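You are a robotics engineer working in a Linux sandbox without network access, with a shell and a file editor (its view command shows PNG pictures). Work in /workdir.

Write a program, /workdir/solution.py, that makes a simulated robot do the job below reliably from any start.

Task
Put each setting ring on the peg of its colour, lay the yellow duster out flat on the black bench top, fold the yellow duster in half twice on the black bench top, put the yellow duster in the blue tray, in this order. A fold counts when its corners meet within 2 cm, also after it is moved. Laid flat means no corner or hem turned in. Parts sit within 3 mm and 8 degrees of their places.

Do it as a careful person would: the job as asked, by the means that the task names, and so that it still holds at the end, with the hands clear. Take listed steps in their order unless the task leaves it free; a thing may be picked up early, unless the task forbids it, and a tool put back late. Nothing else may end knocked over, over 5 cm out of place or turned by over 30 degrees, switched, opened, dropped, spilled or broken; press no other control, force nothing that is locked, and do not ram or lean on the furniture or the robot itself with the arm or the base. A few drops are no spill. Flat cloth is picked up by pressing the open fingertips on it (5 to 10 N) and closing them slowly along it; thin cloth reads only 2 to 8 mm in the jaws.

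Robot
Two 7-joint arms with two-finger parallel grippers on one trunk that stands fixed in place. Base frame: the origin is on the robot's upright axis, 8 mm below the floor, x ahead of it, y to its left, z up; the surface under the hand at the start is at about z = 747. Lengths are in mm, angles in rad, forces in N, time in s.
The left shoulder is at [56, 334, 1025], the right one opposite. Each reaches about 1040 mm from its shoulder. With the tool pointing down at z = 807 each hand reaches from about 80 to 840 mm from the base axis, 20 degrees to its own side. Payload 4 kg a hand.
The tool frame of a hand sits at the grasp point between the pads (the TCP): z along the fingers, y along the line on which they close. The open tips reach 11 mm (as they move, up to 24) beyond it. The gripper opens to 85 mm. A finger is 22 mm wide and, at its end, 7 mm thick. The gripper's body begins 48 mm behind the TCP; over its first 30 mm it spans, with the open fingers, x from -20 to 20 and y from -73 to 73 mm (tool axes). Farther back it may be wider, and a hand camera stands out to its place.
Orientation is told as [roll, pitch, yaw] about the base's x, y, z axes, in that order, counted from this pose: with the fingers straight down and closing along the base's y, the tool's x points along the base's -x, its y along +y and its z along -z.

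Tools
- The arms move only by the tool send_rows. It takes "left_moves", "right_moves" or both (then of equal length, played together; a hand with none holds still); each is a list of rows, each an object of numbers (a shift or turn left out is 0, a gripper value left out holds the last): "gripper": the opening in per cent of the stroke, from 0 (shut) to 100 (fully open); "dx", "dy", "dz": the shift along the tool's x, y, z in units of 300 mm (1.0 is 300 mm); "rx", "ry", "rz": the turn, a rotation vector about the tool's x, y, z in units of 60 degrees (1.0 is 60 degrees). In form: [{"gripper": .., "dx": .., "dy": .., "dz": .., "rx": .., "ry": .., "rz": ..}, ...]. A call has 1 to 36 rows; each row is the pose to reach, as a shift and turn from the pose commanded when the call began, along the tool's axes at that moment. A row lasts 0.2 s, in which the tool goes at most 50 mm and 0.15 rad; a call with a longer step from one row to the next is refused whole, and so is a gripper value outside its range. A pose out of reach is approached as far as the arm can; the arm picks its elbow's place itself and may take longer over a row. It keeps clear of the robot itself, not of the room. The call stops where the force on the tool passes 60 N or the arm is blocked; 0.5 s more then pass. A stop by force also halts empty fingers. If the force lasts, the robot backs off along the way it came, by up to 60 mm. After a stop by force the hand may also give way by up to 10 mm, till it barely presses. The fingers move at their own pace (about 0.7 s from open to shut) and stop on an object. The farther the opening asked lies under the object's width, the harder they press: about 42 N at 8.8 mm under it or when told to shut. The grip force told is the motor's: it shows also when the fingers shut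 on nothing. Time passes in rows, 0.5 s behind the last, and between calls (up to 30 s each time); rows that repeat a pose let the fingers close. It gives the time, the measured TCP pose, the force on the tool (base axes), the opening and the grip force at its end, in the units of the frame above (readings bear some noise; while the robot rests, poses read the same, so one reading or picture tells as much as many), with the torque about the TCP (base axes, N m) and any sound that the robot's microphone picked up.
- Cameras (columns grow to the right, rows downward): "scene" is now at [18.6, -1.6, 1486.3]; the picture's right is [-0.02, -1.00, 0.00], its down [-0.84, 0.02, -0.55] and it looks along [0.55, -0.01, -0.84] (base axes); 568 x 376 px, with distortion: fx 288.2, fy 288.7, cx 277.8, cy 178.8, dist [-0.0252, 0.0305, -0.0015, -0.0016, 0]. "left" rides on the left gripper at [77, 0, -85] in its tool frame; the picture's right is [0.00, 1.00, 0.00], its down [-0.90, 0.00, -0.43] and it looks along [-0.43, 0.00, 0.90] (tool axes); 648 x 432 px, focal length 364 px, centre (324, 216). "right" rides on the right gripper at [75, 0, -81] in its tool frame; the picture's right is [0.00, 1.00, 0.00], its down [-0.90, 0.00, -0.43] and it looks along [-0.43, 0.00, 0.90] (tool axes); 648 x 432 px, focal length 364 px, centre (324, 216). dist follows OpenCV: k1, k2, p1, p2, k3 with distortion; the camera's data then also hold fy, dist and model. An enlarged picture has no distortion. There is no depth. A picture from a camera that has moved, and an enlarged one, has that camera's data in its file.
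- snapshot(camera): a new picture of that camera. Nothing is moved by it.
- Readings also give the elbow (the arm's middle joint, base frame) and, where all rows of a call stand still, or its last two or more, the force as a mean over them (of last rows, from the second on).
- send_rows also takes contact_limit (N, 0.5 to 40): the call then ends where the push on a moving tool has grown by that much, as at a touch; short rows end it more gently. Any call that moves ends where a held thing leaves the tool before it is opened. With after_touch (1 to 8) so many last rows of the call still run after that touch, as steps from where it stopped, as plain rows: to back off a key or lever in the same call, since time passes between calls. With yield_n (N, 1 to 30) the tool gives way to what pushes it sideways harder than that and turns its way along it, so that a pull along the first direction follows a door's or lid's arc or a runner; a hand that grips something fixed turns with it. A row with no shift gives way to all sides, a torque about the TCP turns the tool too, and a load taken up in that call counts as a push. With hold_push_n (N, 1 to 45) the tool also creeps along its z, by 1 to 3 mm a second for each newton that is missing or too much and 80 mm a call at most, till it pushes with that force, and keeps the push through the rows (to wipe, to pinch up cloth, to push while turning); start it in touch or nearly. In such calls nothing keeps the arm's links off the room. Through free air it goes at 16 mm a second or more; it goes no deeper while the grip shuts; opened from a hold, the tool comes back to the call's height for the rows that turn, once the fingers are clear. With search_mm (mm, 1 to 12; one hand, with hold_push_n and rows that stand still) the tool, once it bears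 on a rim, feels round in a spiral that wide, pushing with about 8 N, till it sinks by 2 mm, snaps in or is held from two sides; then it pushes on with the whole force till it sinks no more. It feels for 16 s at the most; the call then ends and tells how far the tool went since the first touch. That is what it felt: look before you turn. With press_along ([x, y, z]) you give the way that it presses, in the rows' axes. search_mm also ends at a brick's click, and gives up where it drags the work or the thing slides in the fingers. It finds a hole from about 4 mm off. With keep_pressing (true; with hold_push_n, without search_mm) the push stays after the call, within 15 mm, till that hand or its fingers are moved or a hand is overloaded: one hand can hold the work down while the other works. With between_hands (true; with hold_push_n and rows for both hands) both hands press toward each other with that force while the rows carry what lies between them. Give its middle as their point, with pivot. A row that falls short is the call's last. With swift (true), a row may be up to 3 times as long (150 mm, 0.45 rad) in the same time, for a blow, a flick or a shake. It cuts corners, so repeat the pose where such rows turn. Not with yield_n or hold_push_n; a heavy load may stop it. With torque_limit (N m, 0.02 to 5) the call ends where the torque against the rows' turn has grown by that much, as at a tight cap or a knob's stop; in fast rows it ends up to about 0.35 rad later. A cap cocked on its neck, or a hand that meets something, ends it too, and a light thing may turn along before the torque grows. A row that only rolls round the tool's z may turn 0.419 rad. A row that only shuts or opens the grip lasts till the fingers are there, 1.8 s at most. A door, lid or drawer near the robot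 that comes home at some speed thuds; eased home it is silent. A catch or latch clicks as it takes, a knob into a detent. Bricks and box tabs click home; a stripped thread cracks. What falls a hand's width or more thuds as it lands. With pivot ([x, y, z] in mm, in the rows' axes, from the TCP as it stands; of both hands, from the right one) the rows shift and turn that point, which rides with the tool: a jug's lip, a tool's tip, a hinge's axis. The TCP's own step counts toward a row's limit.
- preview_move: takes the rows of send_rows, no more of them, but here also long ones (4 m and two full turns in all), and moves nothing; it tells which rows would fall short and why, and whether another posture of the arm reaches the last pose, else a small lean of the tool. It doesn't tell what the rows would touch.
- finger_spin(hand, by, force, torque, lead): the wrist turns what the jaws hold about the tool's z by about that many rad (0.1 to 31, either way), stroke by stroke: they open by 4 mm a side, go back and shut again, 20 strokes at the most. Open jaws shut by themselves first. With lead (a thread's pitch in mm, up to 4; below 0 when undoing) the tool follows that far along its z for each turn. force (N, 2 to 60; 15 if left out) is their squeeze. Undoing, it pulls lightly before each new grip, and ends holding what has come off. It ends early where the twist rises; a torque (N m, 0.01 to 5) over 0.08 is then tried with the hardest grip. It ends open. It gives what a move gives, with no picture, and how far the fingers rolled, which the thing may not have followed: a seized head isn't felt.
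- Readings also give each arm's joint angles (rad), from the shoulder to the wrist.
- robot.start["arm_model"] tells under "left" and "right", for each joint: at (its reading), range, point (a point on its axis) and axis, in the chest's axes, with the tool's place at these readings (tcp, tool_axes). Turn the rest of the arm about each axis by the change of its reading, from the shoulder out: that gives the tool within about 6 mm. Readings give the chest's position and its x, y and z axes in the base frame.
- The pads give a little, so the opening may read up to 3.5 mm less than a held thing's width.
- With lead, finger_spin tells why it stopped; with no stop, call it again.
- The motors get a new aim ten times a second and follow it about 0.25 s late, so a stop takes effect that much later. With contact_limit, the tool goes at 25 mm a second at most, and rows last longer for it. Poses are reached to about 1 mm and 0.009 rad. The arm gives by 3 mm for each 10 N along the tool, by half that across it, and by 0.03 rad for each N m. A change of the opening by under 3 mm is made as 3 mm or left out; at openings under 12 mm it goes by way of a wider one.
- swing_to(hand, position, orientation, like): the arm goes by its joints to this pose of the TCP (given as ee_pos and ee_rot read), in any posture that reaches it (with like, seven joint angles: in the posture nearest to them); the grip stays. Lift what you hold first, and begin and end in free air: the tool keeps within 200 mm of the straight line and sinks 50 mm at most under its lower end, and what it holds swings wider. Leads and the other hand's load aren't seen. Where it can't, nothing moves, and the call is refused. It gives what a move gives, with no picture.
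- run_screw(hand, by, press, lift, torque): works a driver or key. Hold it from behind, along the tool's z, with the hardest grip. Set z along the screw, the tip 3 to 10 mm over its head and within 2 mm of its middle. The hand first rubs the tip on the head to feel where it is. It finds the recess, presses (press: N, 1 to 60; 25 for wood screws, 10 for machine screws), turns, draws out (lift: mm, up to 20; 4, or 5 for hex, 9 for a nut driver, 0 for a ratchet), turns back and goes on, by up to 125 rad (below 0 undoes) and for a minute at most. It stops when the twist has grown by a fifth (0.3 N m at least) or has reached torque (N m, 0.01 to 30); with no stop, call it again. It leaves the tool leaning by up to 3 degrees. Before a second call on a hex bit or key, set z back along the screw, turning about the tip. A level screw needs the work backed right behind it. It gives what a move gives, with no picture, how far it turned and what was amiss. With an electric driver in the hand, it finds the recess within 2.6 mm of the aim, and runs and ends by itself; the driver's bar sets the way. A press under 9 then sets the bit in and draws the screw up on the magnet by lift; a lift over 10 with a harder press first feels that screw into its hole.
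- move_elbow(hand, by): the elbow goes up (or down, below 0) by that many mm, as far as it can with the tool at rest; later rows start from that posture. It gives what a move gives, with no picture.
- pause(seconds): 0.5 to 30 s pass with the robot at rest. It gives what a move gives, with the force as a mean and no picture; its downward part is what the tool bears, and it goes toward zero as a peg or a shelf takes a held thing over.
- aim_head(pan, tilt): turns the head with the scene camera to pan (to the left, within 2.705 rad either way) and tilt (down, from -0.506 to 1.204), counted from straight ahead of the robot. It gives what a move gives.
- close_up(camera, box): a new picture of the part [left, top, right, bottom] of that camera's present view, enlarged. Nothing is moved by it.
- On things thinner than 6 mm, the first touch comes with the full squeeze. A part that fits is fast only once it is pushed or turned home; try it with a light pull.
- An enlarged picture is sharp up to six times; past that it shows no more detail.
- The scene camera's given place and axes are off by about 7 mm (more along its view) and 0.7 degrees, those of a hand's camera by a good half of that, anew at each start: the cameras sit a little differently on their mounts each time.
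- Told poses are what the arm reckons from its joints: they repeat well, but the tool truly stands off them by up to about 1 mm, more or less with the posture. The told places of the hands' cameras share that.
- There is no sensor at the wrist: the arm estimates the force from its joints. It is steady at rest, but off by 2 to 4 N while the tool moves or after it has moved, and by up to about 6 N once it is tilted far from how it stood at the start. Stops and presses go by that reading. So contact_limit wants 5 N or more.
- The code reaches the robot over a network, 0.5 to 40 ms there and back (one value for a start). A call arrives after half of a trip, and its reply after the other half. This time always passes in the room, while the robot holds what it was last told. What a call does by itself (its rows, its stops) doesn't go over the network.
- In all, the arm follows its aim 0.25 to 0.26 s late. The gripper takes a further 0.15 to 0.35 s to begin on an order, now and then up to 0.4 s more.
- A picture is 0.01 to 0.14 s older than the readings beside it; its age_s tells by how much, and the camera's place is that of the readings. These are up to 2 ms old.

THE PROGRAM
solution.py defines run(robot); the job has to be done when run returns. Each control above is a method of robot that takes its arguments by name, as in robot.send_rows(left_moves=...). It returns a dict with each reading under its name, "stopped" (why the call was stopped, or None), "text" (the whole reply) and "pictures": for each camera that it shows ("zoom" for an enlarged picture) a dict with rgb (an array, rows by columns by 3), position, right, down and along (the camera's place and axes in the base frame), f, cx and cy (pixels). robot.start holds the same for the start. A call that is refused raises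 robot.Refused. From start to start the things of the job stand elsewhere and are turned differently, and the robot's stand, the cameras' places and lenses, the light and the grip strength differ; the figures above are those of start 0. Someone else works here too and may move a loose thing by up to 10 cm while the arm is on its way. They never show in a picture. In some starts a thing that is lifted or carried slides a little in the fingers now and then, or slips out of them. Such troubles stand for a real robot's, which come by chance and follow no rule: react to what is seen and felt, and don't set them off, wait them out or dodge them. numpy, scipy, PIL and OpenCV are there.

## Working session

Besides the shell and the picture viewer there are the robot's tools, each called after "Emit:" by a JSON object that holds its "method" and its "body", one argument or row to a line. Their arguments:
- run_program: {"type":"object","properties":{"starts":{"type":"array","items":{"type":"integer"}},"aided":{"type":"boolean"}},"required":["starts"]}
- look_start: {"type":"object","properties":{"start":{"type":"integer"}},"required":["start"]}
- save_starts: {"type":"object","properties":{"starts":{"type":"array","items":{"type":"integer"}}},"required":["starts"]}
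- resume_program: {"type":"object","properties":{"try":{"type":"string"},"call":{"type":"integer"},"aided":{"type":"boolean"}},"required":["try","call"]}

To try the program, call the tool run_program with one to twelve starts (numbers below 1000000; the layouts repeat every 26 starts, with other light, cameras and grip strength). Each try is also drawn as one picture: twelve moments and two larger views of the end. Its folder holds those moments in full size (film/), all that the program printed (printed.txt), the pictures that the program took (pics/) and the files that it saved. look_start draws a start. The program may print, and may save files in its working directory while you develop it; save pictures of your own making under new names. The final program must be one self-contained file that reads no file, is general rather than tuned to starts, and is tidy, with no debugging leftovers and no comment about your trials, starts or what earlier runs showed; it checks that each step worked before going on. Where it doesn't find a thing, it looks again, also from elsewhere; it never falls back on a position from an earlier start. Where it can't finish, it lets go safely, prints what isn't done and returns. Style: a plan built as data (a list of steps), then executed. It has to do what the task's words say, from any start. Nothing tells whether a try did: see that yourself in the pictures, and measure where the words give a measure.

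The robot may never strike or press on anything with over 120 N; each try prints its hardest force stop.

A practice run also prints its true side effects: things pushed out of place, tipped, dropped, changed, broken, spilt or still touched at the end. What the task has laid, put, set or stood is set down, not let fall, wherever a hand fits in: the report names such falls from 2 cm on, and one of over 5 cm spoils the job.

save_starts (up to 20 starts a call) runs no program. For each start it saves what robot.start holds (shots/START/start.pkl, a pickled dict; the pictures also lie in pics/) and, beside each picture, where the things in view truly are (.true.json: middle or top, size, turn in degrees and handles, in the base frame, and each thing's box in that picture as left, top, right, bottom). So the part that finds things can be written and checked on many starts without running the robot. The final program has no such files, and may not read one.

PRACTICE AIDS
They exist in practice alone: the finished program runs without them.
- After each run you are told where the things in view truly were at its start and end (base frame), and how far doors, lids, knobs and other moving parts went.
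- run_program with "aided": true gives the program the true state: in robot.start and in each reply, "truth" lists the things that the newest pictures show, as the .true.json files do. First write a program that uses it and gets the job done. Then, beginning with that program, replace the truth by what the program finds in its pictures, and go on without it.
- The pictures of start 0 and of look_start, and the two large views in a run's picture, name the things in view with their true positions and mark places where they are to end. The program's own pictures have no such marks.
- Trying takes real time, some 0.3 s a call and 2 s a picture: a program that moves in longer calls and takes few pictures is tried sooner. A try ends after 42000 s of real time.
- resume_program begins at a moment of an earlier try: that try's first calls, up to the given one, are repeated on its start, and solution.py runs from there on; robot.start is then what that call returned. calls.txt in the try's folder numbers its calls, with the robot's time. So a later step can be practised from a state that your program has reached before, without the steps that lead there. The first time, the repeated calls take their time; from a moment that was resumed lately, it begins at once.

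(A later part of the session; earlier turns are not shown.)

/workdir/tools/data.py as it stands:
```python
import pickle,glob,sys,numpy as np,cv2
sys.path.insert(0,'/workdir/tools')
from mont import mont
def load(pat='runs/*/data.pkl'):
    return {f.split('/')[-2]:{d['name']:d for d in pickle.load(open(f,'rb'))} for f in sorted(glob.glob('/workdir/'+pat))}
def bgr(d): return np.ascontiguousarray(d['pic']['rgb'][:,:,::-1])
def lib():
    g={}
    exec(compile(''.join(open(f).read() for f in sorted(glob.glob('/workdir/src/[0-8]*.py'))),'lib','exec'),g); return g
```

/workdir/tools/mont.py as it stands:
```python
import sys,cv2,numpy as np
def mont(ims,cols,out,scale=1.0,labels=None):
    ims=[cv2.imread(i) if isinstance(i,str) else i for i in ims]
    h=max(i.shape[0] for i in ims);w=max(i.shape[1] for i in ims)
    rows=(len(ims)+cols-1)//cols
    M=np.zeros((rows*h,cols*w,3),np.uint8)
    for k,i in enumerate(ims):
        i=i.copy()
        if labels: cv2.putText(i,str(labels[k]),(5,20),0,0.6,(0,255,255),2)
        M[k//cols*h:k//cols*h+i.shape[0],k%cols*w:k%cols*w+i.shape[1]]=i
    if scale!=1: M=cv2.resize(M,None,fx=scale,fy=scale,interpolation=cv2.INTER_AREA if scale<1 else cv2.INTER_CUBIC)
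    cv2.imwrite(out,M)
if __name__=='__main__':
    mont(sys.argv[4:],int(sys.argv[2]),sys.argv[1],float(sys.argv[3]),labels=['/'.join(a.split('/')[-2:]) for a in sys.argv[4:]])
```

Emit:
{"method": "run_program", "body": {
  "starts": [55,59,61,62,64,65,66,67,79,84],
  "aided": true
}}

```text
start 55: the program ran to its end; ended at 398 s after 229 calls; force stops 0; side effects: none; picture: runs/078_start55/film.png
truly, at the start (base frame, mm): wooden peg stand middle [649.0, 282.0, 749.0], turned 119.0 degrees; white-banded setting ring middle [493.0, 508.0, 737.0], turned 89.0 degrees; blue-banded setting ring middle [476.0, 345.0, 737.0], turned 65.0 degrees; green-banded setting ring middle [618.0, 474.0, 737.0], turned 40.0 degrees; red-banded setting ring middle [414.0, 344.0, 737.0], turned 134.0 degrees; yellow duster middle [741.0, -23.0, 752.0], its own corners [[682.0, 19.0, 731.0], [662.0, -119.0, 731.0], [776.0, 4.0, 791.0], [758.0, 110.0, 731.0]], 20% lying open; black bench top top [639.0, 21.0, 730.0], turned -92.0 degrees; tray top [576.0, -284.0, 734.0], turned -91.0 degrees; orange rubber stop middle [553.0, 749.0, 739.0], turned -92.0 degrees; brass thumb nut middle [618.0, 747.0, 738.0], turned -92.0 degrees; brass thumb nut middle [683.0, 745.0, 738.0], turned -92.0 degrees; brass thumb nut middle [425.0, 804.0, 738.0], turned -92.0 degrees; black clamp bar middle [650.0, 811.0, 735.0], turned -93.0 degrees; slide table middle [522.0, 865.0, 741.0], turned -95.0 degrees
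truly, at the end (base frame, mm): wooden peg stand middle [649.0, 283.0, 749.0], turned 119.0 degrees; white-banded setting ring middle [690.0, 208.0, 755.0], turned 45.0 degrees; blue-banded setting ring middle [666.0, 252.0, 755.0], turned 45.0 degrees; green-banded setting ring middle [639.0, 300.0, 755.0], turned 5.0 degrees; red-banded setting ring middle [610.0, 353.0, 755.0], turned 116.0 degrees; yellow duster middle [576.0, -286.0, 740.0], its own corners [[489.0, -203.0, 736.0], [489.0, -206.0, 737.0], [487.0, -207.0, 743.0], [491.0, -207.0, 748.0]], 25% lying open; black bench top top [639.0, 21.0, 730.0], turned -92.0 degrees; tray top [576.0, -284.0, 734.0], turned -91.0 degrees; blue tray middle [576.0, -284.0, 743.0], turned -91.0 degrees
All steps are done.
[3, 6, 6, 12, 8, 11]

start 59: the program ran to its end; ended at 945 s after 486 calls; force stops 0; side effects: none; picture: runs/078_start59/film.png
truly, at the start (base frame, mm): wooden peg stand middle [637.0, 271.0, 757.0], turned 76.0 degrees; white-banded setting ring middle [523.0, -99.0, 745.0], turned 31.0 degrees; blue-banded setting ring middle [463.0, 214.0, 745.0], turned 151.0 degrees; green-banded setting ring middle [651.0, 96.0, 745.0], turned 114.0 degrees; red-banded setting ring middle [400.0, 47.0, 745.0], turned 10.0 degrees; yellow duster middle [773.0, -85.0, 756.0], its own corners [[706.0, -46.0, 739.0], [678.0, -180.0, 739.0], [849.0, -76.0, 739.0], [750.0, 38.0, 739.0]], 26% lying open; black bench top top [650.0, -135.0, 738.0], turned -92.0 degrees; tray top [686.0, -510.0, 742.0], turned -107.0 degrees
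truly, at the end (base frame, mm): wooden peg stand middle [636.0, 270.0, 757.0], turned 77.0 degrees; white-banded setting ring middle [616.0, 187.0, 763.0], turned 7.0 degrees; blue-banded setting ring middle [628.0, 236.0, 763.0], turned -156.0 degrees; green-banded setting ring middle [640.0, 289.0, 763.0], turned 173.0 degrees; red-banded setting ring middle [654.0, 348.0, 763.0], turned 81.0 degrees; yellow duster middle [699.0, -506.0, 747.0], its own corners [[644.0, -398.0, 746.0], [644.0, -402.0, 753.0], [646.0, -404.0, 754.0], [647.0, -397.0, 745.0]], 25% lying open; black bench top top [650.0, -135.0, 738.0], turned -92.0 degrees; tray top [686.0, -510.0, 742.0], turned -107.0 degrees; brass thumb nut middle [431.0, 646.0, 746.0], turned -92.0 degrees; blue push knob middle [428.0, 716.0, 751.0], turned -92.0 degrees
# 222 Could not fold the duster in half this time: stopped in row 5 (left hand): the held thing left the tool; the commanded pose is now the measured one
# 228 Could not fold the duster in half this time: the duster no longer lies flat
# 305 Could not fold the duster in half this time: the corners of the first fold do not meet
# 329 Could not lay the duster out flat this time: stopped in row 3 (right hand): the held thing left the tool; the commanded pose is now the measured one
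All steps are done.
[8, 3, 11, 3, 10, 9]

start 61: the program ran to its end; ended at 501 s after 285 calls; force stops 0; side effects: none; picture: runs/078_start61/film.png
truly, at the start (base frame, mm): wooden peg stand middle [789.0, 281.0, 766.0], turned 131.0 degrees; white-banded setting ring middle [579.0, 310.0, 754.0], turned -133.0 degrees; blue-banded setting ring middle [624.0, 371.0, 754.0], turned 71.0 degrees; green-banded setting ring middle [484.0, 404.0, 754.0], turned -122.0 degrees; red-banded setting ring middle [524.0, -19.0, 754.0], turned 67.0 degrees; yellow duster middle [706.0, -18.0, 767.0], its own corners [[628.0, 49.0, 748.0], [592.0, -69.0, 748.0], [768.0, -21.0, 748.0], [783.0, 56.0, 752.0]], 25% lying open; black bench top top [627.0, -67.0, 747.0], turned -88.0 degrees; tray top [509.0, -389.0, 751.0], turned -57.0 degrees; blue tray middle [509.0, -389.0, 760.0], turned -57.0 degrees
truly, at the end (base frame, mm): wooden peg stand middle [789.0, 282.0, 766.0], turned 131.0 degrees; white-banded setting ring middle [844.0, 217.0, 772.0], turned -144.0 degrees; blue-banded setting ring middle [811.0, 255.0, 772.0], turned 55.0 degrees; green-banded setting ring middle [775.0, 297.0, 772.0], turned -140.0 degrees; red-banded setting ring middle [737.0, 343.0, 772.0], turned 94.0 degrees; yellow duster middle [509.0, -388.0, 757.0], its own corners [[535.0, -267.0, 752.0], [528.0, -272.0, 754.0], [531.0, -270.0, 759.0], [542.0, -282.0, 756.0]], 24% lying open; black bench top top [627.0, -67.0, 747.0], turned -88.0 degrees; tray top [509.0, -389.0, 751.0], turned -57.0 degrees; blue tray middle [509.0, -389.0, 760.0], turned -57.0 degrees; brass thumb nut middle [360.0, 699.0, 755.0], turned -88.0 degrees; orange rubber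 stop middle [492.0, 653.0, 756.0], turned -88.0 degrees
# 97 Could not put the red ring on its peg this time: the red ring has shifted in the fingers
# 114 Could not put the red ring on its peg this time: stopped in row 4 (left hand): the held thing left the tool; the commanded pose is now the measured one
All steps are done.
[8, 6, 16, 17, 8, 17]

start 62: the program ran to its end; ended at 417 s after 249 calls; force stops 0; side effects: none; picture: runs/078_start62/film.png
truly, at the start (base frame, mm): wooden peg stand middle [558.0, 244.0, 759.0], turned -180.0 degrees; white-banded setting ring middle [577.0, 385.0, 747.0], turned -27.0 degrees; blue-banded setting ring middle [492.0, 14.0, 747.0], turned 60.0 degrees; green-banded setting ring middle [714.0, 307.0, 747.0], turned -79.0 degrees; red-banded setting ring middle [550.0, 140.0, 747.0], turned 39.0 degrees; yellow duster middle [778.0, -69.0, 760.0], its own corners [[692.0, -46.0, 741.0], [706.0, -173.0, 741.0], [837.0, -49.0, 786.0], [783.0, 42.0, 746.0]], 23% lying open; black bench top top [635.0, -117.0, 740.0], turned -94.0 degrees; tray top [637.0, -435.0, 744.0], turned -96.0 degrees
truly, at the end (base frame, mm): wooden peg stand middle [557.0, 244.0, 759.0], turned 180.0 degrees; white-banded setting ring middle [642.0, 244.0, 765.0], turned -41.0 degrees; blue-banded setting ring middle [593.0, 244.0, 765.0], turned 100.0 degrees; green-banded setting ring middle [537.0, 244.0, 765.0], turned -87.0 degrees; red-banded setting ring middle [477.0, 243.0, 765.0], turned 55.0 degrees; yellow duster middle [631.0, -434.0, 748.0], its own corners [[556.0, -346.0, 749.0], [549.0, -348.0, 748.0], [551.0, -344.0, 746.0], [554.0, -343.0, 745.0]], 26% lying open; black bench top top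 [635.0, -117.0, 740.0], turned -94.0 degrees; tray top [637.0, -435.0, 744.0], turned -96.0 degrees; brass thumb nut middle [454.0, 673.0, 748.0], turned -94.0 degrees; blue tray middle [637.0, -435.0, 752.0], turned -96.0 degrees
# 63 Could not put the blue ring on its peg this time: stopped in row 8 (left hand): the held thing left the tool; the commanded pose is now the measured one
All steps are done.
[7, 4, 3, 5, 6, 7]

start 64: the program ran to its end; ended at 368 s after 215 calls; force stops 0; side effects: none; picture: runs/078_start64/film.png
truly, at the start (base frame, mm): wooden peg stand middle [757.0, 388.0, 755.0], turned -76.0 degrees; white-banded setting ring middle [715.0, 201.0, 743.0], turned -180.0 degrees; blue-banded setting ring middle [571.0, 363.0, 743.0], turned -45.0 degrees; green-banded setting ring middle [647.0, 349.0, 743.0], turned 65.0 degrees; red-banded setting ring middle [567.0, 270.0, 743.0], turned 100.0 degrees; yellow duster middle [695.0, -7.0, 753.0], its own corners [[616.0, 29.0, 743.0], [589.0, -94.0, 737.0], [783.0, -16.0, 737.0], [684.0, 111.0, 746.0]], 31% lying open; black bench top top [639.0, 17.0, 736.0], turned -88.0 degrees; tray top [721.0, -356.0, 740.0], turned -85.0 degrees
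truly, at the end (base frame, mm): wooden peg stand middle [757.0, 388.0, 755.0], turned -76.0 degrees; white-banded setting ring middle [737.0, 471.0, 761.0], turned 151.0 degrees; blue-banded setting ring middle [749.0, 423.0, 761.0], turned -87.0 degrees; green-banded setting ring middle [762.0, 369.0, 761.0], turned 27.0 degrees; red-banded setting ring middle [776.0, 311.0, 761.0], turned 76.0 degrees; yellow duster middle [721.0, -354.0, 745.0], its own corners [[630.0, -273.0, 741.0], [630.0, -279.0, 743.0], [626.0, -279.0, 746.0], [632.0, -279.0, 747.0]], 26% lying open; black bench top top [639.0, 17.0, 736.0], turned -88.0 degrees; tray top [721.0, -356.0, 740.0], turned -85.0 degrees
All steps are done.
[6, 5, 6, 8, 8, 4]

start 65: the program ran to its end; ended at 942 s after 453 calls; force stops 0; side effects: none; picture: runs/078_start65/film.png
truly, at the start (base frame, mm): wooden peg stand middle [698.0, 140.0, 759.0], turned -162.0 degrees; white-banded setting ring middle [560.0, 312.0, 747.0], turned 52.0 degrees; blue-banded setting ring middle [517.0, 112.0, 747.0], turned 46.0 degrees; green-banded setting ring middle [679.0, 366.0, 747.0], turned 80.0 degrees; red-banded setting ring middle [490.0, 339.0, 747.0], turned -130.0 degrees; yellow duster middle [702.0, -101.0, 758.0], its own corners [[639.0, -11.0, 741.0], [596.0, -147.0, 741.0], [782.0, -119.0, 742.0], [683.0, 5.0, 741.0]], 24% lying open; black bench top top [643.0, -55.0, 740.0], turned -94.0 degrees; tray top [621.0, -309.0, 744.0], turned -96.0 degrees; blue tray middle [621.0, -309.0, 753.0], turned -96.0 degrees; orange rubber stop middle [579.0, 676.0, 749.0], turned -94.0 degrees; brass thumb nut middle [643.0, 672.0, 748.0], turned -94.0 degrees; brass thumb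 nut middle [708.0, 668.0, 748.0], turned -94.0 degrees
truly, at the end (base frame, mm): wooden peg stand middle [698.0, 141.0, 759.0], turned -162.0 degrees; white-banded setting ring middle [779.0, 167.0, 765.0], turned 41.0 degrees; blue-banded setting ring middle [732.0, 152.0, 765.0], turned 55.0 degrees; green-banded setting ring middle [679.0, 135.0, 765.0], turned 59.0 degrees; red-banded setting ring middle [622.0, 117.0, 765.0], turned -139.0 degrees; yellow duster middle [631.0, -305.0, 749.0], its own corners [[551.0, -212.0, 752.0], [571.0, -225.0, 749.0], [562.0, -205.0, 745.0], [560.0, -223.0, 752.0]], 25% lying open; black bench top top [643.0, -55.0, 740.0], turned -94.0 degrees; tray top [621.0, -309.0, 744.0], turned -96.0 degrees; blue tray middle [621.0, -309.0, 753.0], turned -96.0 degrees
# 90 Could not put the red ring on its peg this time: stopped in row 6 (left hand): the held thing left the tool; the commanded pose is now the measured one
# 105 Could not put the red ring on its peg this time: stopped in row 9 (left hand): the held thing left the tool; the commanded pose is now the measured one
# 166 Could not lay the duster out flat this time: the duster slipped out of the fingers
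All steps are done.
[24, 22, 19, 14, 14, 11]

start 66: the program crashed; ended at 1314 s after 601 calls; force stops 0; side effects: gc cloth is still touched; picture: runs/078_start66/film.png
truly, at the start (base frame, mm): wooden peg stand middle [782.0, 269.0, 768.0], turned -66.0 degrees; white-banded setting ring middle [505.0, 34.0, 756.0], turned -17.0 degrees; blue-banded setting ring middle [599.0, 357.0, 756.0], turned 52.0 degrees; green-banded setting ring middle [665.0, 415.0, 756.0], turned 0.0 degrees; red-banded setting ring middle [473.0, 92.0, 756.0], turned -71.0 degrees; yellow duster middle [704.0, -37.0, 766.0], its own corners [[630.0, -11.0, 750.0], [610.0, -136.0, 750.0], [755.0, -22.0, 750.0], [707.0, 117.0, 754.0]], 27% lying open; black bench top top [645.0, -54.0, 749.0], turned -86.0 degrees; tray top [741.0, -383.0, 753.0], turned -81.0 degrees; blue tray middle [741.0, -383.0, 761.0], turned -81.0 degrees
truly, at the end (base frame, mm): wooden peg stand middle [781.0, 269.0, 768.0], turned -66.0 degrees; white-banded setting ring middle [747.0, 346.0, 774.0], turned -20.0 degrees; blue-banded setting ring middle [767.0, 301.0, 774.0], turned 24.0 degrees; green-banded setting ring middle [789.0, 251.0, 774.0], turned -32.0 degrees; red-banded setting ring middle [813.0, 196.0, 774.0], turned -62.0 degrees; yellow duster middle [467.0, 45.0, 758.0], its own corners [[396.0, 46.0, 750.0], [288.0, 137.0, 754.0], [545.0, 157.0, 763.0], [579.0, 128.0, 778.0]], 44% lying open; black bench top top [645.0, -54.0, 749.0], turned -86.0 degrees; tray top [741.0, -383.0, 753.0], turned -81.0 degrees; blue tray middle [741.0, -383.0, 761.0], turned -81.0 degrees
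# 200 Could not fold the duster in half again this time: the corners of the second fold do not meet
# 233 Could not lay the duster out flat this time: the duster slipped out of the fingers
# 391 Could not fold the duster in half again this time: the corners of the second fold do not meet
# 560 Could not fold the duster in half this time: the corners of the first fold do not meet
dev guard

start 67: the program crashed; ended at 1400 s after 601 calls; force stops 0; side effects: gc cloth is still touched; picture: runs/078_start67/film.png
truly, at the start (base frame, mm): wooden peg stand middle [697.0, 156.0, 749.0], turned -121.0 degrees; white-banded setting ring middle [588.0, 272.0, 737.0], turned -135.0 degrees; blue-banded setting ring middle [775.0, 367.0, 737.0], turned 157.0 degrees; green-banded setting ring middle [689.0, 320.0, 737.0], turned -107.0 degrees; red-banded setting ring middle [486.0, 267.0, 737.0], turned 147.0 degrees; yellow duster middle [761.0, -96.0, 753.0], its own corners [[685.0, -15.0, 731.0], [666.0, -175.0, 731.0], [821.0, -80.0, 762.0], [776.0, 17.0, 731.0]], 20% lying open; black bench top top [712.0, -90.0, 730.0], turned -94.0 degrees; tray top [717.0, -410.0, 734.0], turned -88.0 degrees; blue tray middle [717.0, -410.0, 743.0], turned -88.0 degrees
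truly, at the end (base frame, mm): wooden peg stand middle [695.0, 156.0, 749.0], turned -122.0 degrees; blue-banded setting ring middle [714.0, 187.0, 755.0], turned 175.0 degrees; green-banded setting ring middle [685.0, 139.0, 755.0], turned -88.0 degrees; red-banded setting ring middle [654.0, 89.0, 755.0], turned 167.0 degrees; yellow duster middle [500.0, 325.0, 732.0], its own corners [[329.0, 146.0, 731.0], [336.0, 495.0, 742.0], [608.0, 498.0, 746.0], [594.0, 161.0, 740.0]], 87% lying open; tray top [717.0, -410.0, 734.0], turned -88.0 degrees; orange rubber stop middle [647.0, 640.0, 739.0], turned -94.0 degrees; brass thumb nut middle [712.0, 636.0, 738.0], turned -94.0 degrees; black clamp bar middle [746.0, 699.0, 735.0], turned -95.0 degrees; grooved saddle middle [749.0, 759.0, 742.0], turned -92.0 degrees
# 113 Could not lay the duster out flat this time: the fingers did not catch the cloth
# 212 Could not fold the duster in half this time: the corners of the first fold do not meet
# 220 Could not lay the duster out flat this time: stopped in row 3 (left hand): the held thing left the tool; the commanded pose is now the measured one
# 449 Could not pat the duster's corners flat this time: the duster does not lie flat
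# 580 Could not pat the duster's corners flat this time: the duster does not lie flat
dev guard

start 79: the program ran to its end; ended at 352 s after 202 calls; force stops 0; side effects: none; picture: runs/078_start79/film.png
truly, at the start (base frame, mm): wooden peg stand middle [647.0, 88.0, 759.0], turned -159.0 degrees; white-banded setting ring middle [449.0, 249.0, 747.0], turned -54.0 degrees; blue-banded setting ring middle [354.0, 320.0, 747.0], turned 133.0 degrees; green-banded setting ring middle [613.0, 334.0, 747.0], turned -107.0 degrees; red-banded setting ring middle [864.0, 133.0, 747.0], turned 12.0 degrees; yellow duster middle [693.0, -189.0, 762.0], its own corners [[619.0, -131.0, 740.0], [582.0, -246.0, 740.0], [770.0, -194.0, 742.0], [721.0, -86.0, 740.0]], 23% lying open; black bench top top [629.0, -133.0, 740.0], turned -92.0 degrees; tray top [598.0, -478.0, 744.0], turned -122.0 degrees; orange rubber stop middle [548.0, 596.0, 748.0], turned -92.0 degrees; brass thumb nut middle [613.0, 593.0, 748.0], turned -92.0 degrees; blue tray middle [598.0, -478.0, 752.0], turned -122.0 degrees
truly, at the end (base frame, mm): wooden peg stand middle [646.0, 89.0, 759.0], turned -159.0 degrees; white-banded setting ring middle [726.0, 119.0, 765.0], turned -54.0 degrees; blue-banded setting ring middle [679.0, 101.0, 765.0], turned 115.0 degrees; green-banded setting ring middle [628.0, 82.0, 765.0], turned -125.0 degrees; red-banded setting ring middle [571.0, 60.0, 765.0], turned 3.0 degrees; yellow duster middle [399.0, 298.0, 741.0], its own corners [[237.0, 476.0, 744.0], [217.0, 212.0, 740.0], [569.0, 196.0, 740.0], [585.0, 457.0, 741.0]], 86% lying open; black bench top top [629.0, -133.0, 740.0], turned -92.0 degrees; tray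 top [598.0, -478.0, 744.0], turned -122.0 degrees; brass thumb nut middle [613.0, 593.0, 748.0], turned -92.0 degrees; orange rubber stop middle [548.0, 596.0, 748.0], turned -92.0 degrees; brass thumb nut middle [678.0, 591.0, 748.0], turned -92.0 degrees; black clamp bar middle [646.0, 657.0, 745.0], turned -93.0 degrees; brass thumb nut middle [420.0, 651.0, 748.0], turned -92.0 degrees; slide table middle [518.0, 712.0, 750.0], turned -95.0 degrees; grooved saddle middle [648.0, 717.0, 752.0], turned -90.0 degrees; blue push knob middle [418.0, 721.0, 753.0], turned -92.0 degrees
# 62 Could not put the blue ring on its peg this time: stopped in row 6 (left hand): the held thing left the tool; the commanded pose is now the measured one
# 181 Could not lay the duster out flat this time: the right hand fell short of its pose
# 185 Could not lay the duster out flat this time: the left hand fell short of its pose
# 187 Could not lay the duster out flat this time: the left hand fell short of its pose
# 189 Could not lay the duster out flat this time: the left hand fell short of its pose
# 191 Could not lay the duster out flat this time: the left hand fell short of its pose
# 193 Could not lay the duster out flat this time: the left hand fell short of its pose
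# 195 Could not lay the duster out flat this time: the left hand fell short of its pose
# 197 Could not lay the duster out flat this time: the left hand fell short of its pose
# 199 Could not lay the duster out flat this time: the left hand fell short of its pose
# 201 Could not lay the duster out flat this time: the left hand fell short of its pose
Not done: lay the duster out flat; pat the duster's corners flat; fold the duster in half; fold the duster in half again; put the duster in the tray; see that the rings are still on their pegs
[264, 352, 261, 348, 434, 442]

start 84: the program ran to its end; ended at 521 s after 284 calls; force stops 0; side effects: none; picture: runs/078_start84/film.png
truly, at the start (base frame, mm): wooden peg stand middle [615.0, 225.0, 767.0], turned -57.0 degrees; white-banded setting ring middle [784.0, 464.0, 755.0], turned 170.0 degrees; blue-banded setting ring middle [593.0, 458.0, 755.0], turned 163.0 degrees; green-banded setting ring middle [483.0, 218.0, 755.0], turned -155.0 degrees; red-banded setting ring middle [539.0, 424.0, 755.0], turned 0.0 degrees; yellow duster middle [652.0, -13.0, 772.0], its own corners [[585.0, 2.0, 749.0], [597.0, -118.0, 749.0], [722.0, -19.0, 749.0], [618.0, 112.0, 752.0]], 19% lying open; black bench top top [641.0, 14.0, 748.0], turned -92.0 degrees; tray top [628.0, -373.0, 752.0], turned -94.0 degrees; blue tray middle [628.0, -373.0, 761.0], turned -94.0 degrees
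truly, at the end (base frame, mm): wooden peg stand middle [614.0, 226.0, 767.0], turned -57.0 degrees; white-banded setting ring middle [568.0, 297.0, 773.0], turned 139.0 degrees; blue-banded setting ring middle [595.0, 255.0, 773.0], turned 126.0 degrees; green-banded setting ring middle [626.0, 209.0, 773.0], turned -158.0 degrees; red-banded setting ring middle [658.0, 159.0, 773.0], turned -26.0 degrees; yellow duster middle [635.0, -365.0, 757.0], its own corners [[556.0, -277.0, 763.0], [559.0, -271.0, 754.0], [556.0, -272.0, 754.0], [555.0, -278.0, 762.0]], 26% lying open; black bench top top [641.0, 14.0, 748.0], turned -92.0 degrees; tray top [628.0, -373.0, 752.0], turned -94.0 degrees; blue tray middle [628.0, -373.0, 761.0], turned -94.0 degrees
All steps are done.
[11, 3, 10, 1, 10, 11]
```

```bash
cd /workdir && export PYTHONPATH=$PYTHONPATH:tools; cp -r src tmp/src_078; python3 tools/lay.py 078; python3 tools/folds.py $(cd runs; ls -d 078_*) 2>&1 | cut -c1-900
```

```text
78/ 55 n1 [4.1, 3.7]  pre -12, 15   0,  1 | F2  -1,  0  -1,  3  -1,  3 = 12 | [3.7]  T   2,  4  -2,  4   0,  3 = 13
78/ 59 n1 [3.9, 3.9]  pre   1,  2  -5,  4 | F2  -2,  1  -3,  4  -4,  1 =  8 | [3.1]  T   1,  7  -2,  6  -3,  2 = 11
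78/ 61 n1 [4.0, 4.4]  pre -14, 10   8,  4 | F2   4, -2  -3,  3  -2, 10 = 14 | [4.0]  T  16,  3   0,  5   0,  9 = 17
78/ 62 n1 [3.6, 3.6]  pre   0,  7  -1,  1 | F2  -1, -4  -4,  2  -3,  1 =  7 | [3.1]  T   2,  3  -5,  5  -3,  1 =  8
78/ 64 n1 [4.1, 3.7]  pre -12, 16   3,  5 | F2   0,  2  -5,  4  -1,  8 =  8 | [3.7]  T   1,  6  -5,  5  -1,  6 =  9
78/ 65 n3 [4.1, 4.3]  pre  -7,  7  17, 15 | F2   1, 25 -10,  7  11, 19 = 26 | [3.6]  T   0, 18 -10,  8  11, 19 = 24
78/ 66 n1 [4.5, 3.1]  pre -12, 15   5,  3 | F2  -4, 10 -34, 39  -2,  6 = 51
78/ 66 n1 [3.8, 3.8]  pre   3,  6 -18, -2 | F2  -3, -5 -16, 17 -18, 14 = 26
78/ 84 n1 [3.5, 3.1]  pre   4,  4  -6,  4 | F2  -7,  1  -5,  5  -3,  1 = 13 | [3.1]  T  -3,  6  -4,  7  -3,  1 = 11
mean  -1,  0  -3,  4  -2,  4 sd   3,  2   1,  1   1,  4 | transfer adds   4,  5   1,  2   1,  0 sd   4,  1   1,  1   1,  1
078_start55 | L#137  [353,347,346,345] z[7,0,0,13] | L#158  [352,354,350,349] z[5,0,0,6] | F1#182 w[2.0,2.0] [1,19] z[6,0,0,13] | F2#195 w[4.1,3.7] [3,0,3,1,3,3] z[0,1,5,12] | T#225 w[3.7] [3,2,4,4,4,2] z[0,1,7,12]
078_start59 | L#185  [356,347,342,345] z[8,0,7,0] | L#205  [355,353,345,351] z[7,1,3,0] | F1#216 w[5.7,2.1] [] z[7,1,3,0] | F1#228 w [33] z[7,0,0,0] | L#261  [354,338,351,338] z[0,1,4,12] | L#282  [354,355,351,346] z[0,2,4,11] | F1#305 w[5.7,2.1] [28,31] z[2,5,0,13] | L#323  [27,356,32,347] z[4,6,0,14] | L#405  [345,343,349,353] z[3,0,0,0] | L#425  [352,347,353,351] z[3,0,0,0] | F1#439 w[3.1,2.9] [2,6] z[0,4,5,1] | F2#452 w[3.9,3.9] [3,3,2,4,2,5] z[1,6,7,0] | T#482 w[3.1] [4,3,7,3,6,6] z[1,8,9,0]
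078_start61 | L#203  [354,346,354,346] z[3,0,0,0] | L#224  [353,354,354,352] z[2,0,0,0] | F1#238 w[2.4,2.0] [9,17] z[6,2,3,0] | F2#251 w[4.0,4.4] [10,7,9,4,4,13] z[0,1,3,3] | T#281 w[4.0] [9,4,16,17,5,17] z[0,2,7,4]
078_start62 | L#169  [353,349,351,348] z[0,1,0,0] | L#189  [355,355,350,354] z[0,0,0,0] | F1#202 w[2.4,1.9] [7,1] z[1,0,0,2] | F2#215 w[3.6,3.6] [7,1,3,4,5,4] z[4,3,1,0] | T#245 w[3.1] [7,4,3,4,5,7] z[4,3,1,0]
078_start64 | L#135  [352,344,352,344] z[8,0,0,0] | L#155  [352,350,351,349] z[7,0,0,0] | F1#168 w[2.2,3.0] [6,20] z[6,0,15,8] | F2#181 w[4.1,3.7] [8,6,5,2,6,6] z[0,2,5,6] | T#211 w[3.7] [6,4,6,6,7,2] z[0,2,5,6]
078_start65 | L#157  [265,270,320,349] z[0,3,0,0] | L#345  [343,335,352,346] z[0,9,3,2] | L#365  [341,342,354,354] z[0,8,2,1] | F1#388 w[2.0,2.0] [25,11] z[6,0,2,0] | F2#419 w[4.1,4.3] [24,22,25,21,12,12] z[7,4,0,6] | T#449 w[3.6] [24,22,18,14,13,11] z[7,4,0,7]
078_start66 | L#143  [351,351,346,344] z[0,0,0,0] | L#164  [350,352,348,351] z[0,0,0,0] | F1#187 w[2.1,2.1] [6,19] z[2,0,3,4] | F2#200 w[4.5,3.1] [6,45,42,10,51,4] z[0,1,2,3] | L#224  [172,193,200,308] z[0,0,7,13] | L#343  [348,348,346,333] z[0,1,6,9] | L#364  [349,354,346,340] z[0,0,4,7] | F1#378 w[2.8,2.4] [7,18] z[2,0,0,11] | F2#391 w[3.8,3.8] [26,4,23,6,24,23] z[8,12,4,0] | L#518  [346,352,349,352] z[11,4,0,0] | L#538  [350,355,347,355] z[5,3,0,0] | F1#560 w[2.1,2.1] [31,41] z[0,5,0,8] | L#599  [128,251,40,181] z[0,4,7,34]
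078_start67 | L#106  [161,182,107,96] z[0,0,31,0] | L#179  [354,349,353,342] z[3,0,12,18] | L#199  [354,353,352,349] z[1,0,9,16] | F1#212 w[2.3,2.3] [12,29] z[1,2,0,0] | L#214  [357,12,342,29] z[1,2,0,0] | L#428  [344,342,335,344] z[0,5,2,9] | L#449  [352,348,338,342] z[3,8,0,11] | L#560  [343,342,331,350] z[23,12,0,28] | L#580  [351,341,342,351] z[20,10,0,24] | L#600  [349,275,336,267] z[0,11,6,6]
078_start79 | L#175  [266,354,258,354] z[1,0,1,2]
078_start84 | L#203  [346,355,345,353] z[2,0,0,1] | L#224  [354,353,352,354] z[1,0,0,0] | F1#237 w[2.8,2.4] [7,6] z[6,1,0,5] | F2#250 w[3.5,3.1] [7,3,4,4,4,7] z[11,0,2,10] | T#280 w[3.1] [7,3,6,1,5,8] z[9,0,0,8]
```

```bash
cd /workdir && export PYTHONPATH=$PYTHONPATH:tools && cat > tools/pick.py <<'X'
# pick.py cols scale RUNPREFIX start:n ...
import sys,cv2,glob
from mont import mont
cols,sc,run=int(sys.argv[1]),float(sys.argv[2]),sys.argv[3]; ims=[];lb=[]
for a in sys.argv[4:]:
    if ':' not in a: run=a; continue
    s,ns=a.split(':')
    for n in ns.split(','):
        f=glob.glob(f'/workdir/runs/{run}_start{s}/[vw]{int(n):03d}*.png')[0]
        ims.append(cv2.resize(cv2.resize(cv2.imread(f),(568,376))[:,60:-60],None,fx=sc,fy=sc,interpolation=cv2.INTER_AREA)); lb.append(f'{s}:{n}')
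mont(ims,cols,'/workdir/tmp/a.png',1,lb)
X
python3 tools/pick.py 4 0.85 078 55:158,182 61:224,238 64:155,168 59:205,305 66:164,187,200,378,391,538,560 67:212
```

```text
(no output)
```

View /workdir/tmp/a.png

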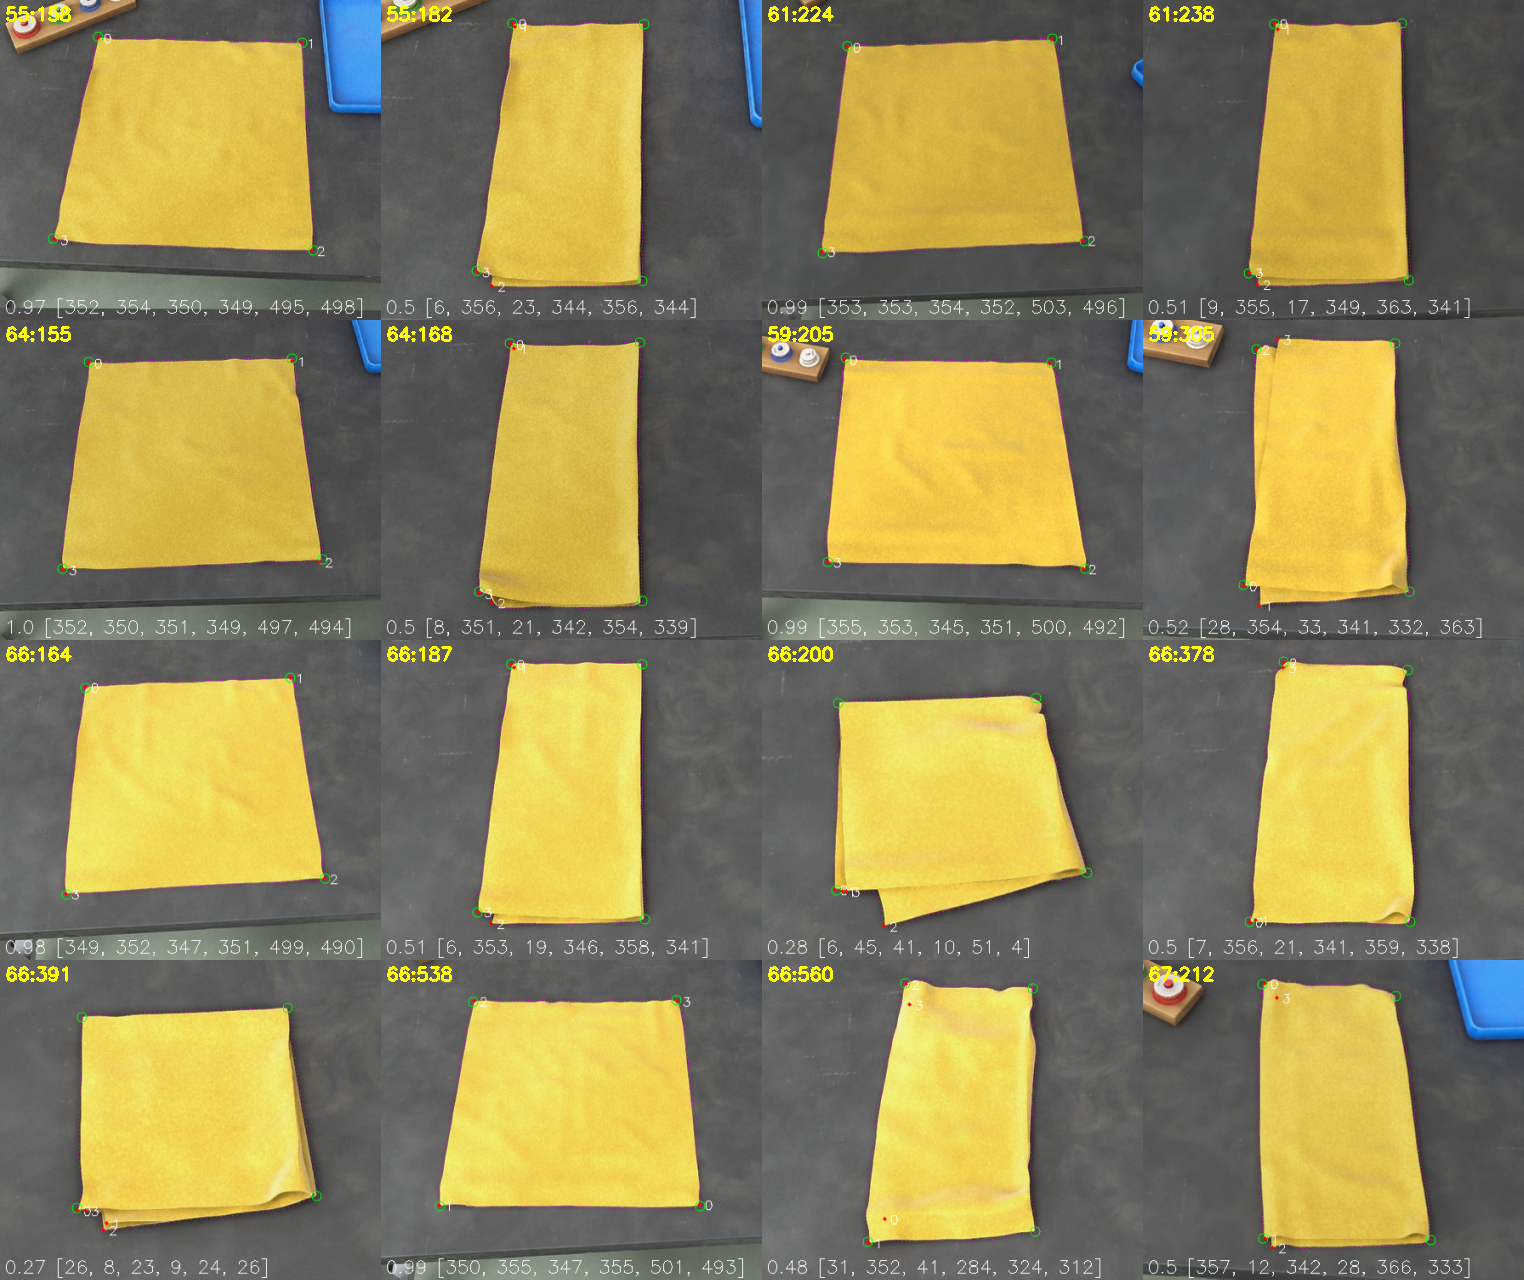

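```bash
cd /workdir && export PYTHONPATH=$PYTHONPATH:tools && python3 - <<'X'
import re,glob
for run in sorted(glob.glob('/workdir/runs/07[348]_*')):
    for part in open(run+'/log.txt').read().split(' STEP '):
        if part.startswith('fold the duster in half again') and 'runway' in part:
            L=part.split('\n'); i=max(k for k,l in enumerate(L) if ' pinch ' in l)
            g=[l for l in L[:i] if ' grips ' in l][-1]
            w=[re.findall(r' w([\d.]+)',l) for l in L[i-2:i+5] if l.startswith('>>') and 'send' in l][:4]
            z=[re.findall(r', ([\d.]+)\] y',l) for l in L[i-2:i]]; F=re.findall(r'F\[.*?, .*?, (.*?)\]',L[i-1])
            T=re.findall(r'TRUE \S+ (\[.*?\])',part)[-1]
            print(run[14:],' '.join('/'.join(x) for x in w[1:]),'dz',[round(float(b)-float(a),1) for a,b in zip(*z)],F,re.findall(r"'(\w)\w+', \[.*?\], \[\s*(\d+)",g),max(eval(T)))
X
python3 tmp/t6.py 078
```

```text
073_start29 3.9/3.6 3.9/3.6 34.1/34.3 dz [6.0, 5.4] ['8.28', '8.17'] [('l', '270'), ('r', '90')] 11
073_start33 4.4/3.7 4.4/3.7 34.5/34.5 dz [5.8, 6.0] ['8.05', '8.08'] [('l', '276'), ('r', '96')] 11
073_start35 3.9/3.9 3.9/3.6 33.9/33.6 dz [5.8, 5.7] ['8.16', '8.09'] [('l', '269'), ('r', '89')] 16
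073_start36 4.0/3.5 4.0/3.5 33.9/34.4 dz [5.9, 5.5] ['8.25', '8.09'] [('l', '270'), ('r', '90')] 8
073_start38 3.6/3.6 3.6/4.0 34.4/34.0 dz [6.6, 6.1] ['8.13', '8.08'] [('l', '270'), ('r', '90')] 40
073_start38 3.6/3.6 3.6/3.6 33.6/33.6 dz [6.8, 6.2] ['8.18', '8.17'] [('l', '269'), ('r', '89')] 31
073_start38 3.6/3.6 3.6/3.6 33.6/33.6 dz [6.3, 6.6] ['7.97', '8.12'] [('l', '269'), ('r', '89')] 15
073_start39 4.0/3.2 4.0/3.2 34.0/34.4 dz [4.7, 5.1] ['8.24', '8.09'] [('l', '263'), ('r', '83')] 18
073_start40 4.3/3.7 4.3/3.7 34.1/34.4 dz [4.1, 5.8] ['7.78', '7.97'] [('l', '267'), ('r', '87')] 19
074_start27 4.0/3.6 4.0/4.0 34.1/34.5 dz [4.8, 6.3] ['7.73', '7.47'] [('l', '274'), ('r', '94')] 23
074_start52 4.1/4.1 4.1/4.1 34.0/34.0 dz [5.4, 5.8] ['7.93', '7.94'] [('l', '269'), ('r', '89')] 5
074_start53 4.4/3.3 4.4/3.7 34.4/34.8 dz [5.2, 6.1] ['8.03', '7.74'] [('l', '270'), ('r', '90')] 20
074_start54 3.6/3.6 3.6/3.6 34.5/33.5 dz [6.0, 6.0] ['8.17', '8.04'] [('l', '281'), ('r', '101')] 22
074_start56 3.6/3.6 4.0/3.6 34.0/33.5 dz [6.4, 6.1] ['9.1', '8.88'] [('l', '282'), ('r', '102')] 13
074_start57 4.0/4.5 4.0/4.0 34.0/34.0 dz [5.9, 5.9] ['7.99', '7.99'] [('l', '276'), ('r', '96')] 19
074_start58 4.3/3.6 4.3/3.6 33.8/34.9 dz [6.6, 6.2] ['8.3', '8.15'] [('l', '275'), ('r', '95')] 35
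074_start60 3.5/3.1 3.9/3.5 33.5/34.7 dz [5.0, 6.0] ['7.61', '8.2'] [('l', '270'), ('r', '90')] 8
074_start60 3.9/6.6 3.9/6.2 33.9/34.3 dz [5.4, 4.7] ['7.83', '7.54'] [('l', '268'), ('r', '88')] 22
074_start63 3.9/3.2 3.9/3.2 34.0/34.5 dz [6.2, 5.1] ['7.86', '7.71'] [('l', '269'), ('r', '89')] 10
074_start67 4.0/3.6 4.3/4.0 34.0/34.0 dz [6.4, 4.7] ['7.91', '7.92'] [('l', '277'), ('r', '97')] 35
078_start55 4.1/3.7 4.4/3.7 34.3/33.7 dz [4.2, 6.1] ['7.6', '8.25'] [('l', '269'), ('r', '89')] 12
078_start59 3.9/3.9 3.9/3.9 34.1/33.5 dz [6.2, 4.3] ['8.58', '7.82'] [('l', '276'), ('r', '96')] 7
078_start61 4.0/4.4 4.0/4.4 34.0/34.4 dz [5.3, 6.2] ['7.83', '7.99'] [('l', '269'), ('r', '89')] 13
078_start62 3.6/3.6 3.6/3.6 34.1/34.3 dz [5.1, 6.3] ['8.21', '8.42'] [('l', '269'), ('r', '89')] 6
078_start64 4.1/3.7 4.1/3.7 34.0/33.7 dz [4.8, 5.2] ['7.95', '8.01'] [('l', '270'), ('r', '90')] 8
078_start65 4.1/4.3 4.1/4.3 34.0/34.0 dz [7.3, 8.2] ['8.13', '7.98'] [('l', '269'), ('r', '89')] 25
078_start66 4.5/3.1 4.5/3.1 33.9/34.3 dz [5.7, 6.3] ['8.07', '7.92'] [('l', '269'), ('r', '89')] 51
078_start66 3.8/3.8 3.8/3.8 33.9/33.9 dz [5.4, 6.1] ['7.98', '8.05'] [('l', '269'), ('r', '89')] 26
078_start84 3.5/3.1 3.5/3.1 33.6/33.9 dz [5.8, 6.2] ['8.08', '8.14'] [('l', '269'), ('r', '89')] 13
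078_start55 F1 160 aim err [-4.4 -5.1] w [3.7, 4.1] far-near [ 8. -6.] sides(far,l,near,r) [ 0.2  0.  -0.3 -0.2] freemid -0.3
NEW 078_start55 F1 160 [-1.4 -2.1] shift [3. 3.] [3.7, 4.1] -6 359 357
078_start55 F2 184 aim err [-0.8 -2.1] w [4.1, 3.7] far-near [0.5 0. ] sides(far,l,near,r) [ 2.1 -1.   0.9 -0.8] freemid 8.2
NEW 078_start55 F2 184 [ 1.1 -0.1] shift [2. 2.] [4.1, 3.7] 0 363 182
078_start59 F1 207 aim err [-2.5 -0.4] w [3.6, 2.3] far-near [344.  -10.5] sides(far,l,near,r) [-0.2 -0.2  0.4  0.1] freemid -1.4
NEW 078_start59 F1 207 [0.5 2.7] shift [3. 3.] [3.6, 2.3] -11 361 357
078_start59 F1 284 aim err [-0.7 -2.5] w [4.4, 3.9] far-near [ -6.  -15.5] sides(far,l,near,r) [ 0.1  0.1 -0.1 -0.1] freemid 4.1
NEW 078_start59 F1 284 [2.3 0.5] shift [3. 3.] [4.4, 3.9] -16 361 359
078_start59 F1 427 aim err [-2.2 -1.6] w [3.1, 2.9] far-near [2.8 2.7] sides(far,l,near,r) [-0.4  0.3 -0.3  0.5] freemid 3.9
NEW 078_start59 F1 427 [0.8 1.5] shift [3. 3.] [3.1, 2.9] 3 361 358
078_start59 F2 441 aim err [-0.4 -0.5] w [3.9, 3.9] far-near [0.5 2. ] sides(far,l,near,r) [-0.6  0.2 -0.7  0.3] freemid -0.4
NEW 078_start59 F2 441 [1.6 1.5] shift [2. 2.] [3.9, 3.9] 2 361 184
078_start61 F1 226 aim err [-2.7 -0.8] w [2.4, 2.0] far-near [  7. -11.] sides(far,l,near,r) [-0.1  0.1  0.2 -0.2] freemid -2.3
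NEW 078_start61 F1 226 [0.3 2.2] shift [3. 3.] [2.4, 2.0] -11 362 361
078_start61 F2 240 aim err [-1.9 -3.3] w [4.0, 4.4] far-near [-1.7 -4.4] sides(far,l,near,r) [ 0.3 -0.   2.  -0.3] freemid 6.9
NEW 078_start61 F2 240 [ 0.1 -1.3] shift [2. 2.] [4.0, 4.4] -4 367 182
078_start62 F1 191 aim err [-2.4 -2.8] w [2.4, 1.9] far-near [4.  0.5] sides(far,l,near,r) [-0.3  0.2 -0.1  0.3] freemid 2.7
NEW 078_start62 F1 191 [0.6 0.2] shift [3. 3.] [2.4, 1.9] 0 360 360
078_start62 F2 204 aim err [-0.9 -0.6] w [3.6, 3.6] far-near [ 1.1 -1.4] sides(far,l,near,r) [ 0.3 -0.   0.4 -0.1] freemid 1.2
NEW 078_start62 F2 204 [1.1 1.4] shift [2. 2.] [3.6, 3.6] -1 360 183
078_start64 F1 157 aim err [-5.  -3.3] w [2.2, 3.0] far-near [10.5 -7.5] sides(far,l,near,r) [ 0.4  0.1 -0.5  0.3] freemid -2.5
NEW 078_start64 F1 157 [-2.  -0.3] shift [3. 3.] [2.2, 3.0] -8 360 358
078_start64 F2 170 aim err [-0.8 -2.4] w [4.1, 3.7] far-near [ 2.  -1.1] sides(far,l,near,r) [ 0.9 -0.7  0.5 -0.6] freemid 10.4
NEW 078_start64 F2 170 [ 1.2 -0.4] shift [2. 2.] [4.1, 3.7] -1 361 182
078_start65 F1 367 aim err [-1.1  3. ] w [2.4, 3.6] far-near [ 12.5 -13.5] sides(far,l,near,r) [ 0.   0.2 -0.   0. ] freemid -0.8
NEW 078_start65 F1 367 [1.9 6. ] shift [3. 3.] [2.4, 3.6] -14 359 361
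078_start65 F2 390 aim err [4.8 5.9] w [12.0, 3.2] far-near [10.1  6.2] sides(far,l,near,r) [-2.5  0.2  1.6 -0. ] freemid 7.8
NEW 078_start65 F2 390 [6.8 7.9] shift [2. 2.] [12.0, 3.2] 6 365 181
078_start66 F1 166 aim err [-5.  -4.1] w [3.5, 3.8] far-near [ 9.  -8.5] sides(far,l,near,r) [ 0.4 -0.9  0.7 -0.2] freemid -3.4
NEW 078_start66 F1 166 [-1.9 -1.1] shift [3. 3.] [3.5, 3.8] -8 358 357
078_start66 F2 189 aim err [ 0.1 -0.8] w [4.5, 3.1] far-near [17.4 21.4] sides(far,l,near,r) [ 1.2 -0.6  1.6 -0.5] freemid 6.4
NEW 078_start66 F2 189 [2.  1.2] shift [2. 2.] [4.5, 3.1] 21 363 181
078_start66 F1 366 aim err [-2.  -5.9] w [2.8, 2.4] far-near [ 2.  10.5] sides(far,l,near,r) [-0.9  0.9 -0.3  0.4] freemid 5.2
NEW 078_start66 F1 366 [ 1.  -2.8] shift [3.  3.1] [2.8, 2.4] 10 359 357
078_start66 F2 380 aim err [1.5 3.4] w [3.8, 3.8] far-near [ 0.4 -1. ] sides(far,l,near,r) [-0.7 -0.2  0.8  0. ] freemid 4.1
NEW 078_start66 F2 380 [3.5 5.3] shift [2. 2.] [3.8, 3.8] -1 359 181
078_start66 F1 540 aim err [-3.1 -2.3] w [4.5, 2.8] far-near [11. -6.] sides(far,l,near,r) [ 0.4 -0.2  0.2 -0.4] freemid -3.4
NEW 078_start66 F1 540 [-0.1  0.7] shift [3. 3.] [4.5, 2.8] -6 360 359
078_start67 F1 201 aim err [-1.6  1.6] w [2.3, 2.3] far-near [ 12.  -16.5] sides(far,l,near,r) [-0.5  1.5 -0.2 -0.8] freemid 5.6
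NEW 078_start67 F1 201 [1.5 4.6] shift [3. 3.] [2.3, 2.3] -16 360 364
078_start84 F1 226 aim err [-3.9 -6. ] w [2.8, 2.4] far-near [4. 5.] sides(far,l,near,r) [-0.2  0.6  0.  -0.4] freemid 2.1
NEW 078_start84 F1 226 [-0.9 -3. ] shift [3. 3.] [2.8, 2.4] 5 359 358
078_start84 F2 239 aim err [-0.9 -0.7] w [3.5, 3.1] far-near [4.4 2.7] sides(far,l,near,r) [-0.6  0.2  0.2  0.3] freemid -0.9
NEW 078_start84 F2 239 [1.  1.3] shift [2. 2.] [3.5, 3.1] 3 361 183
```

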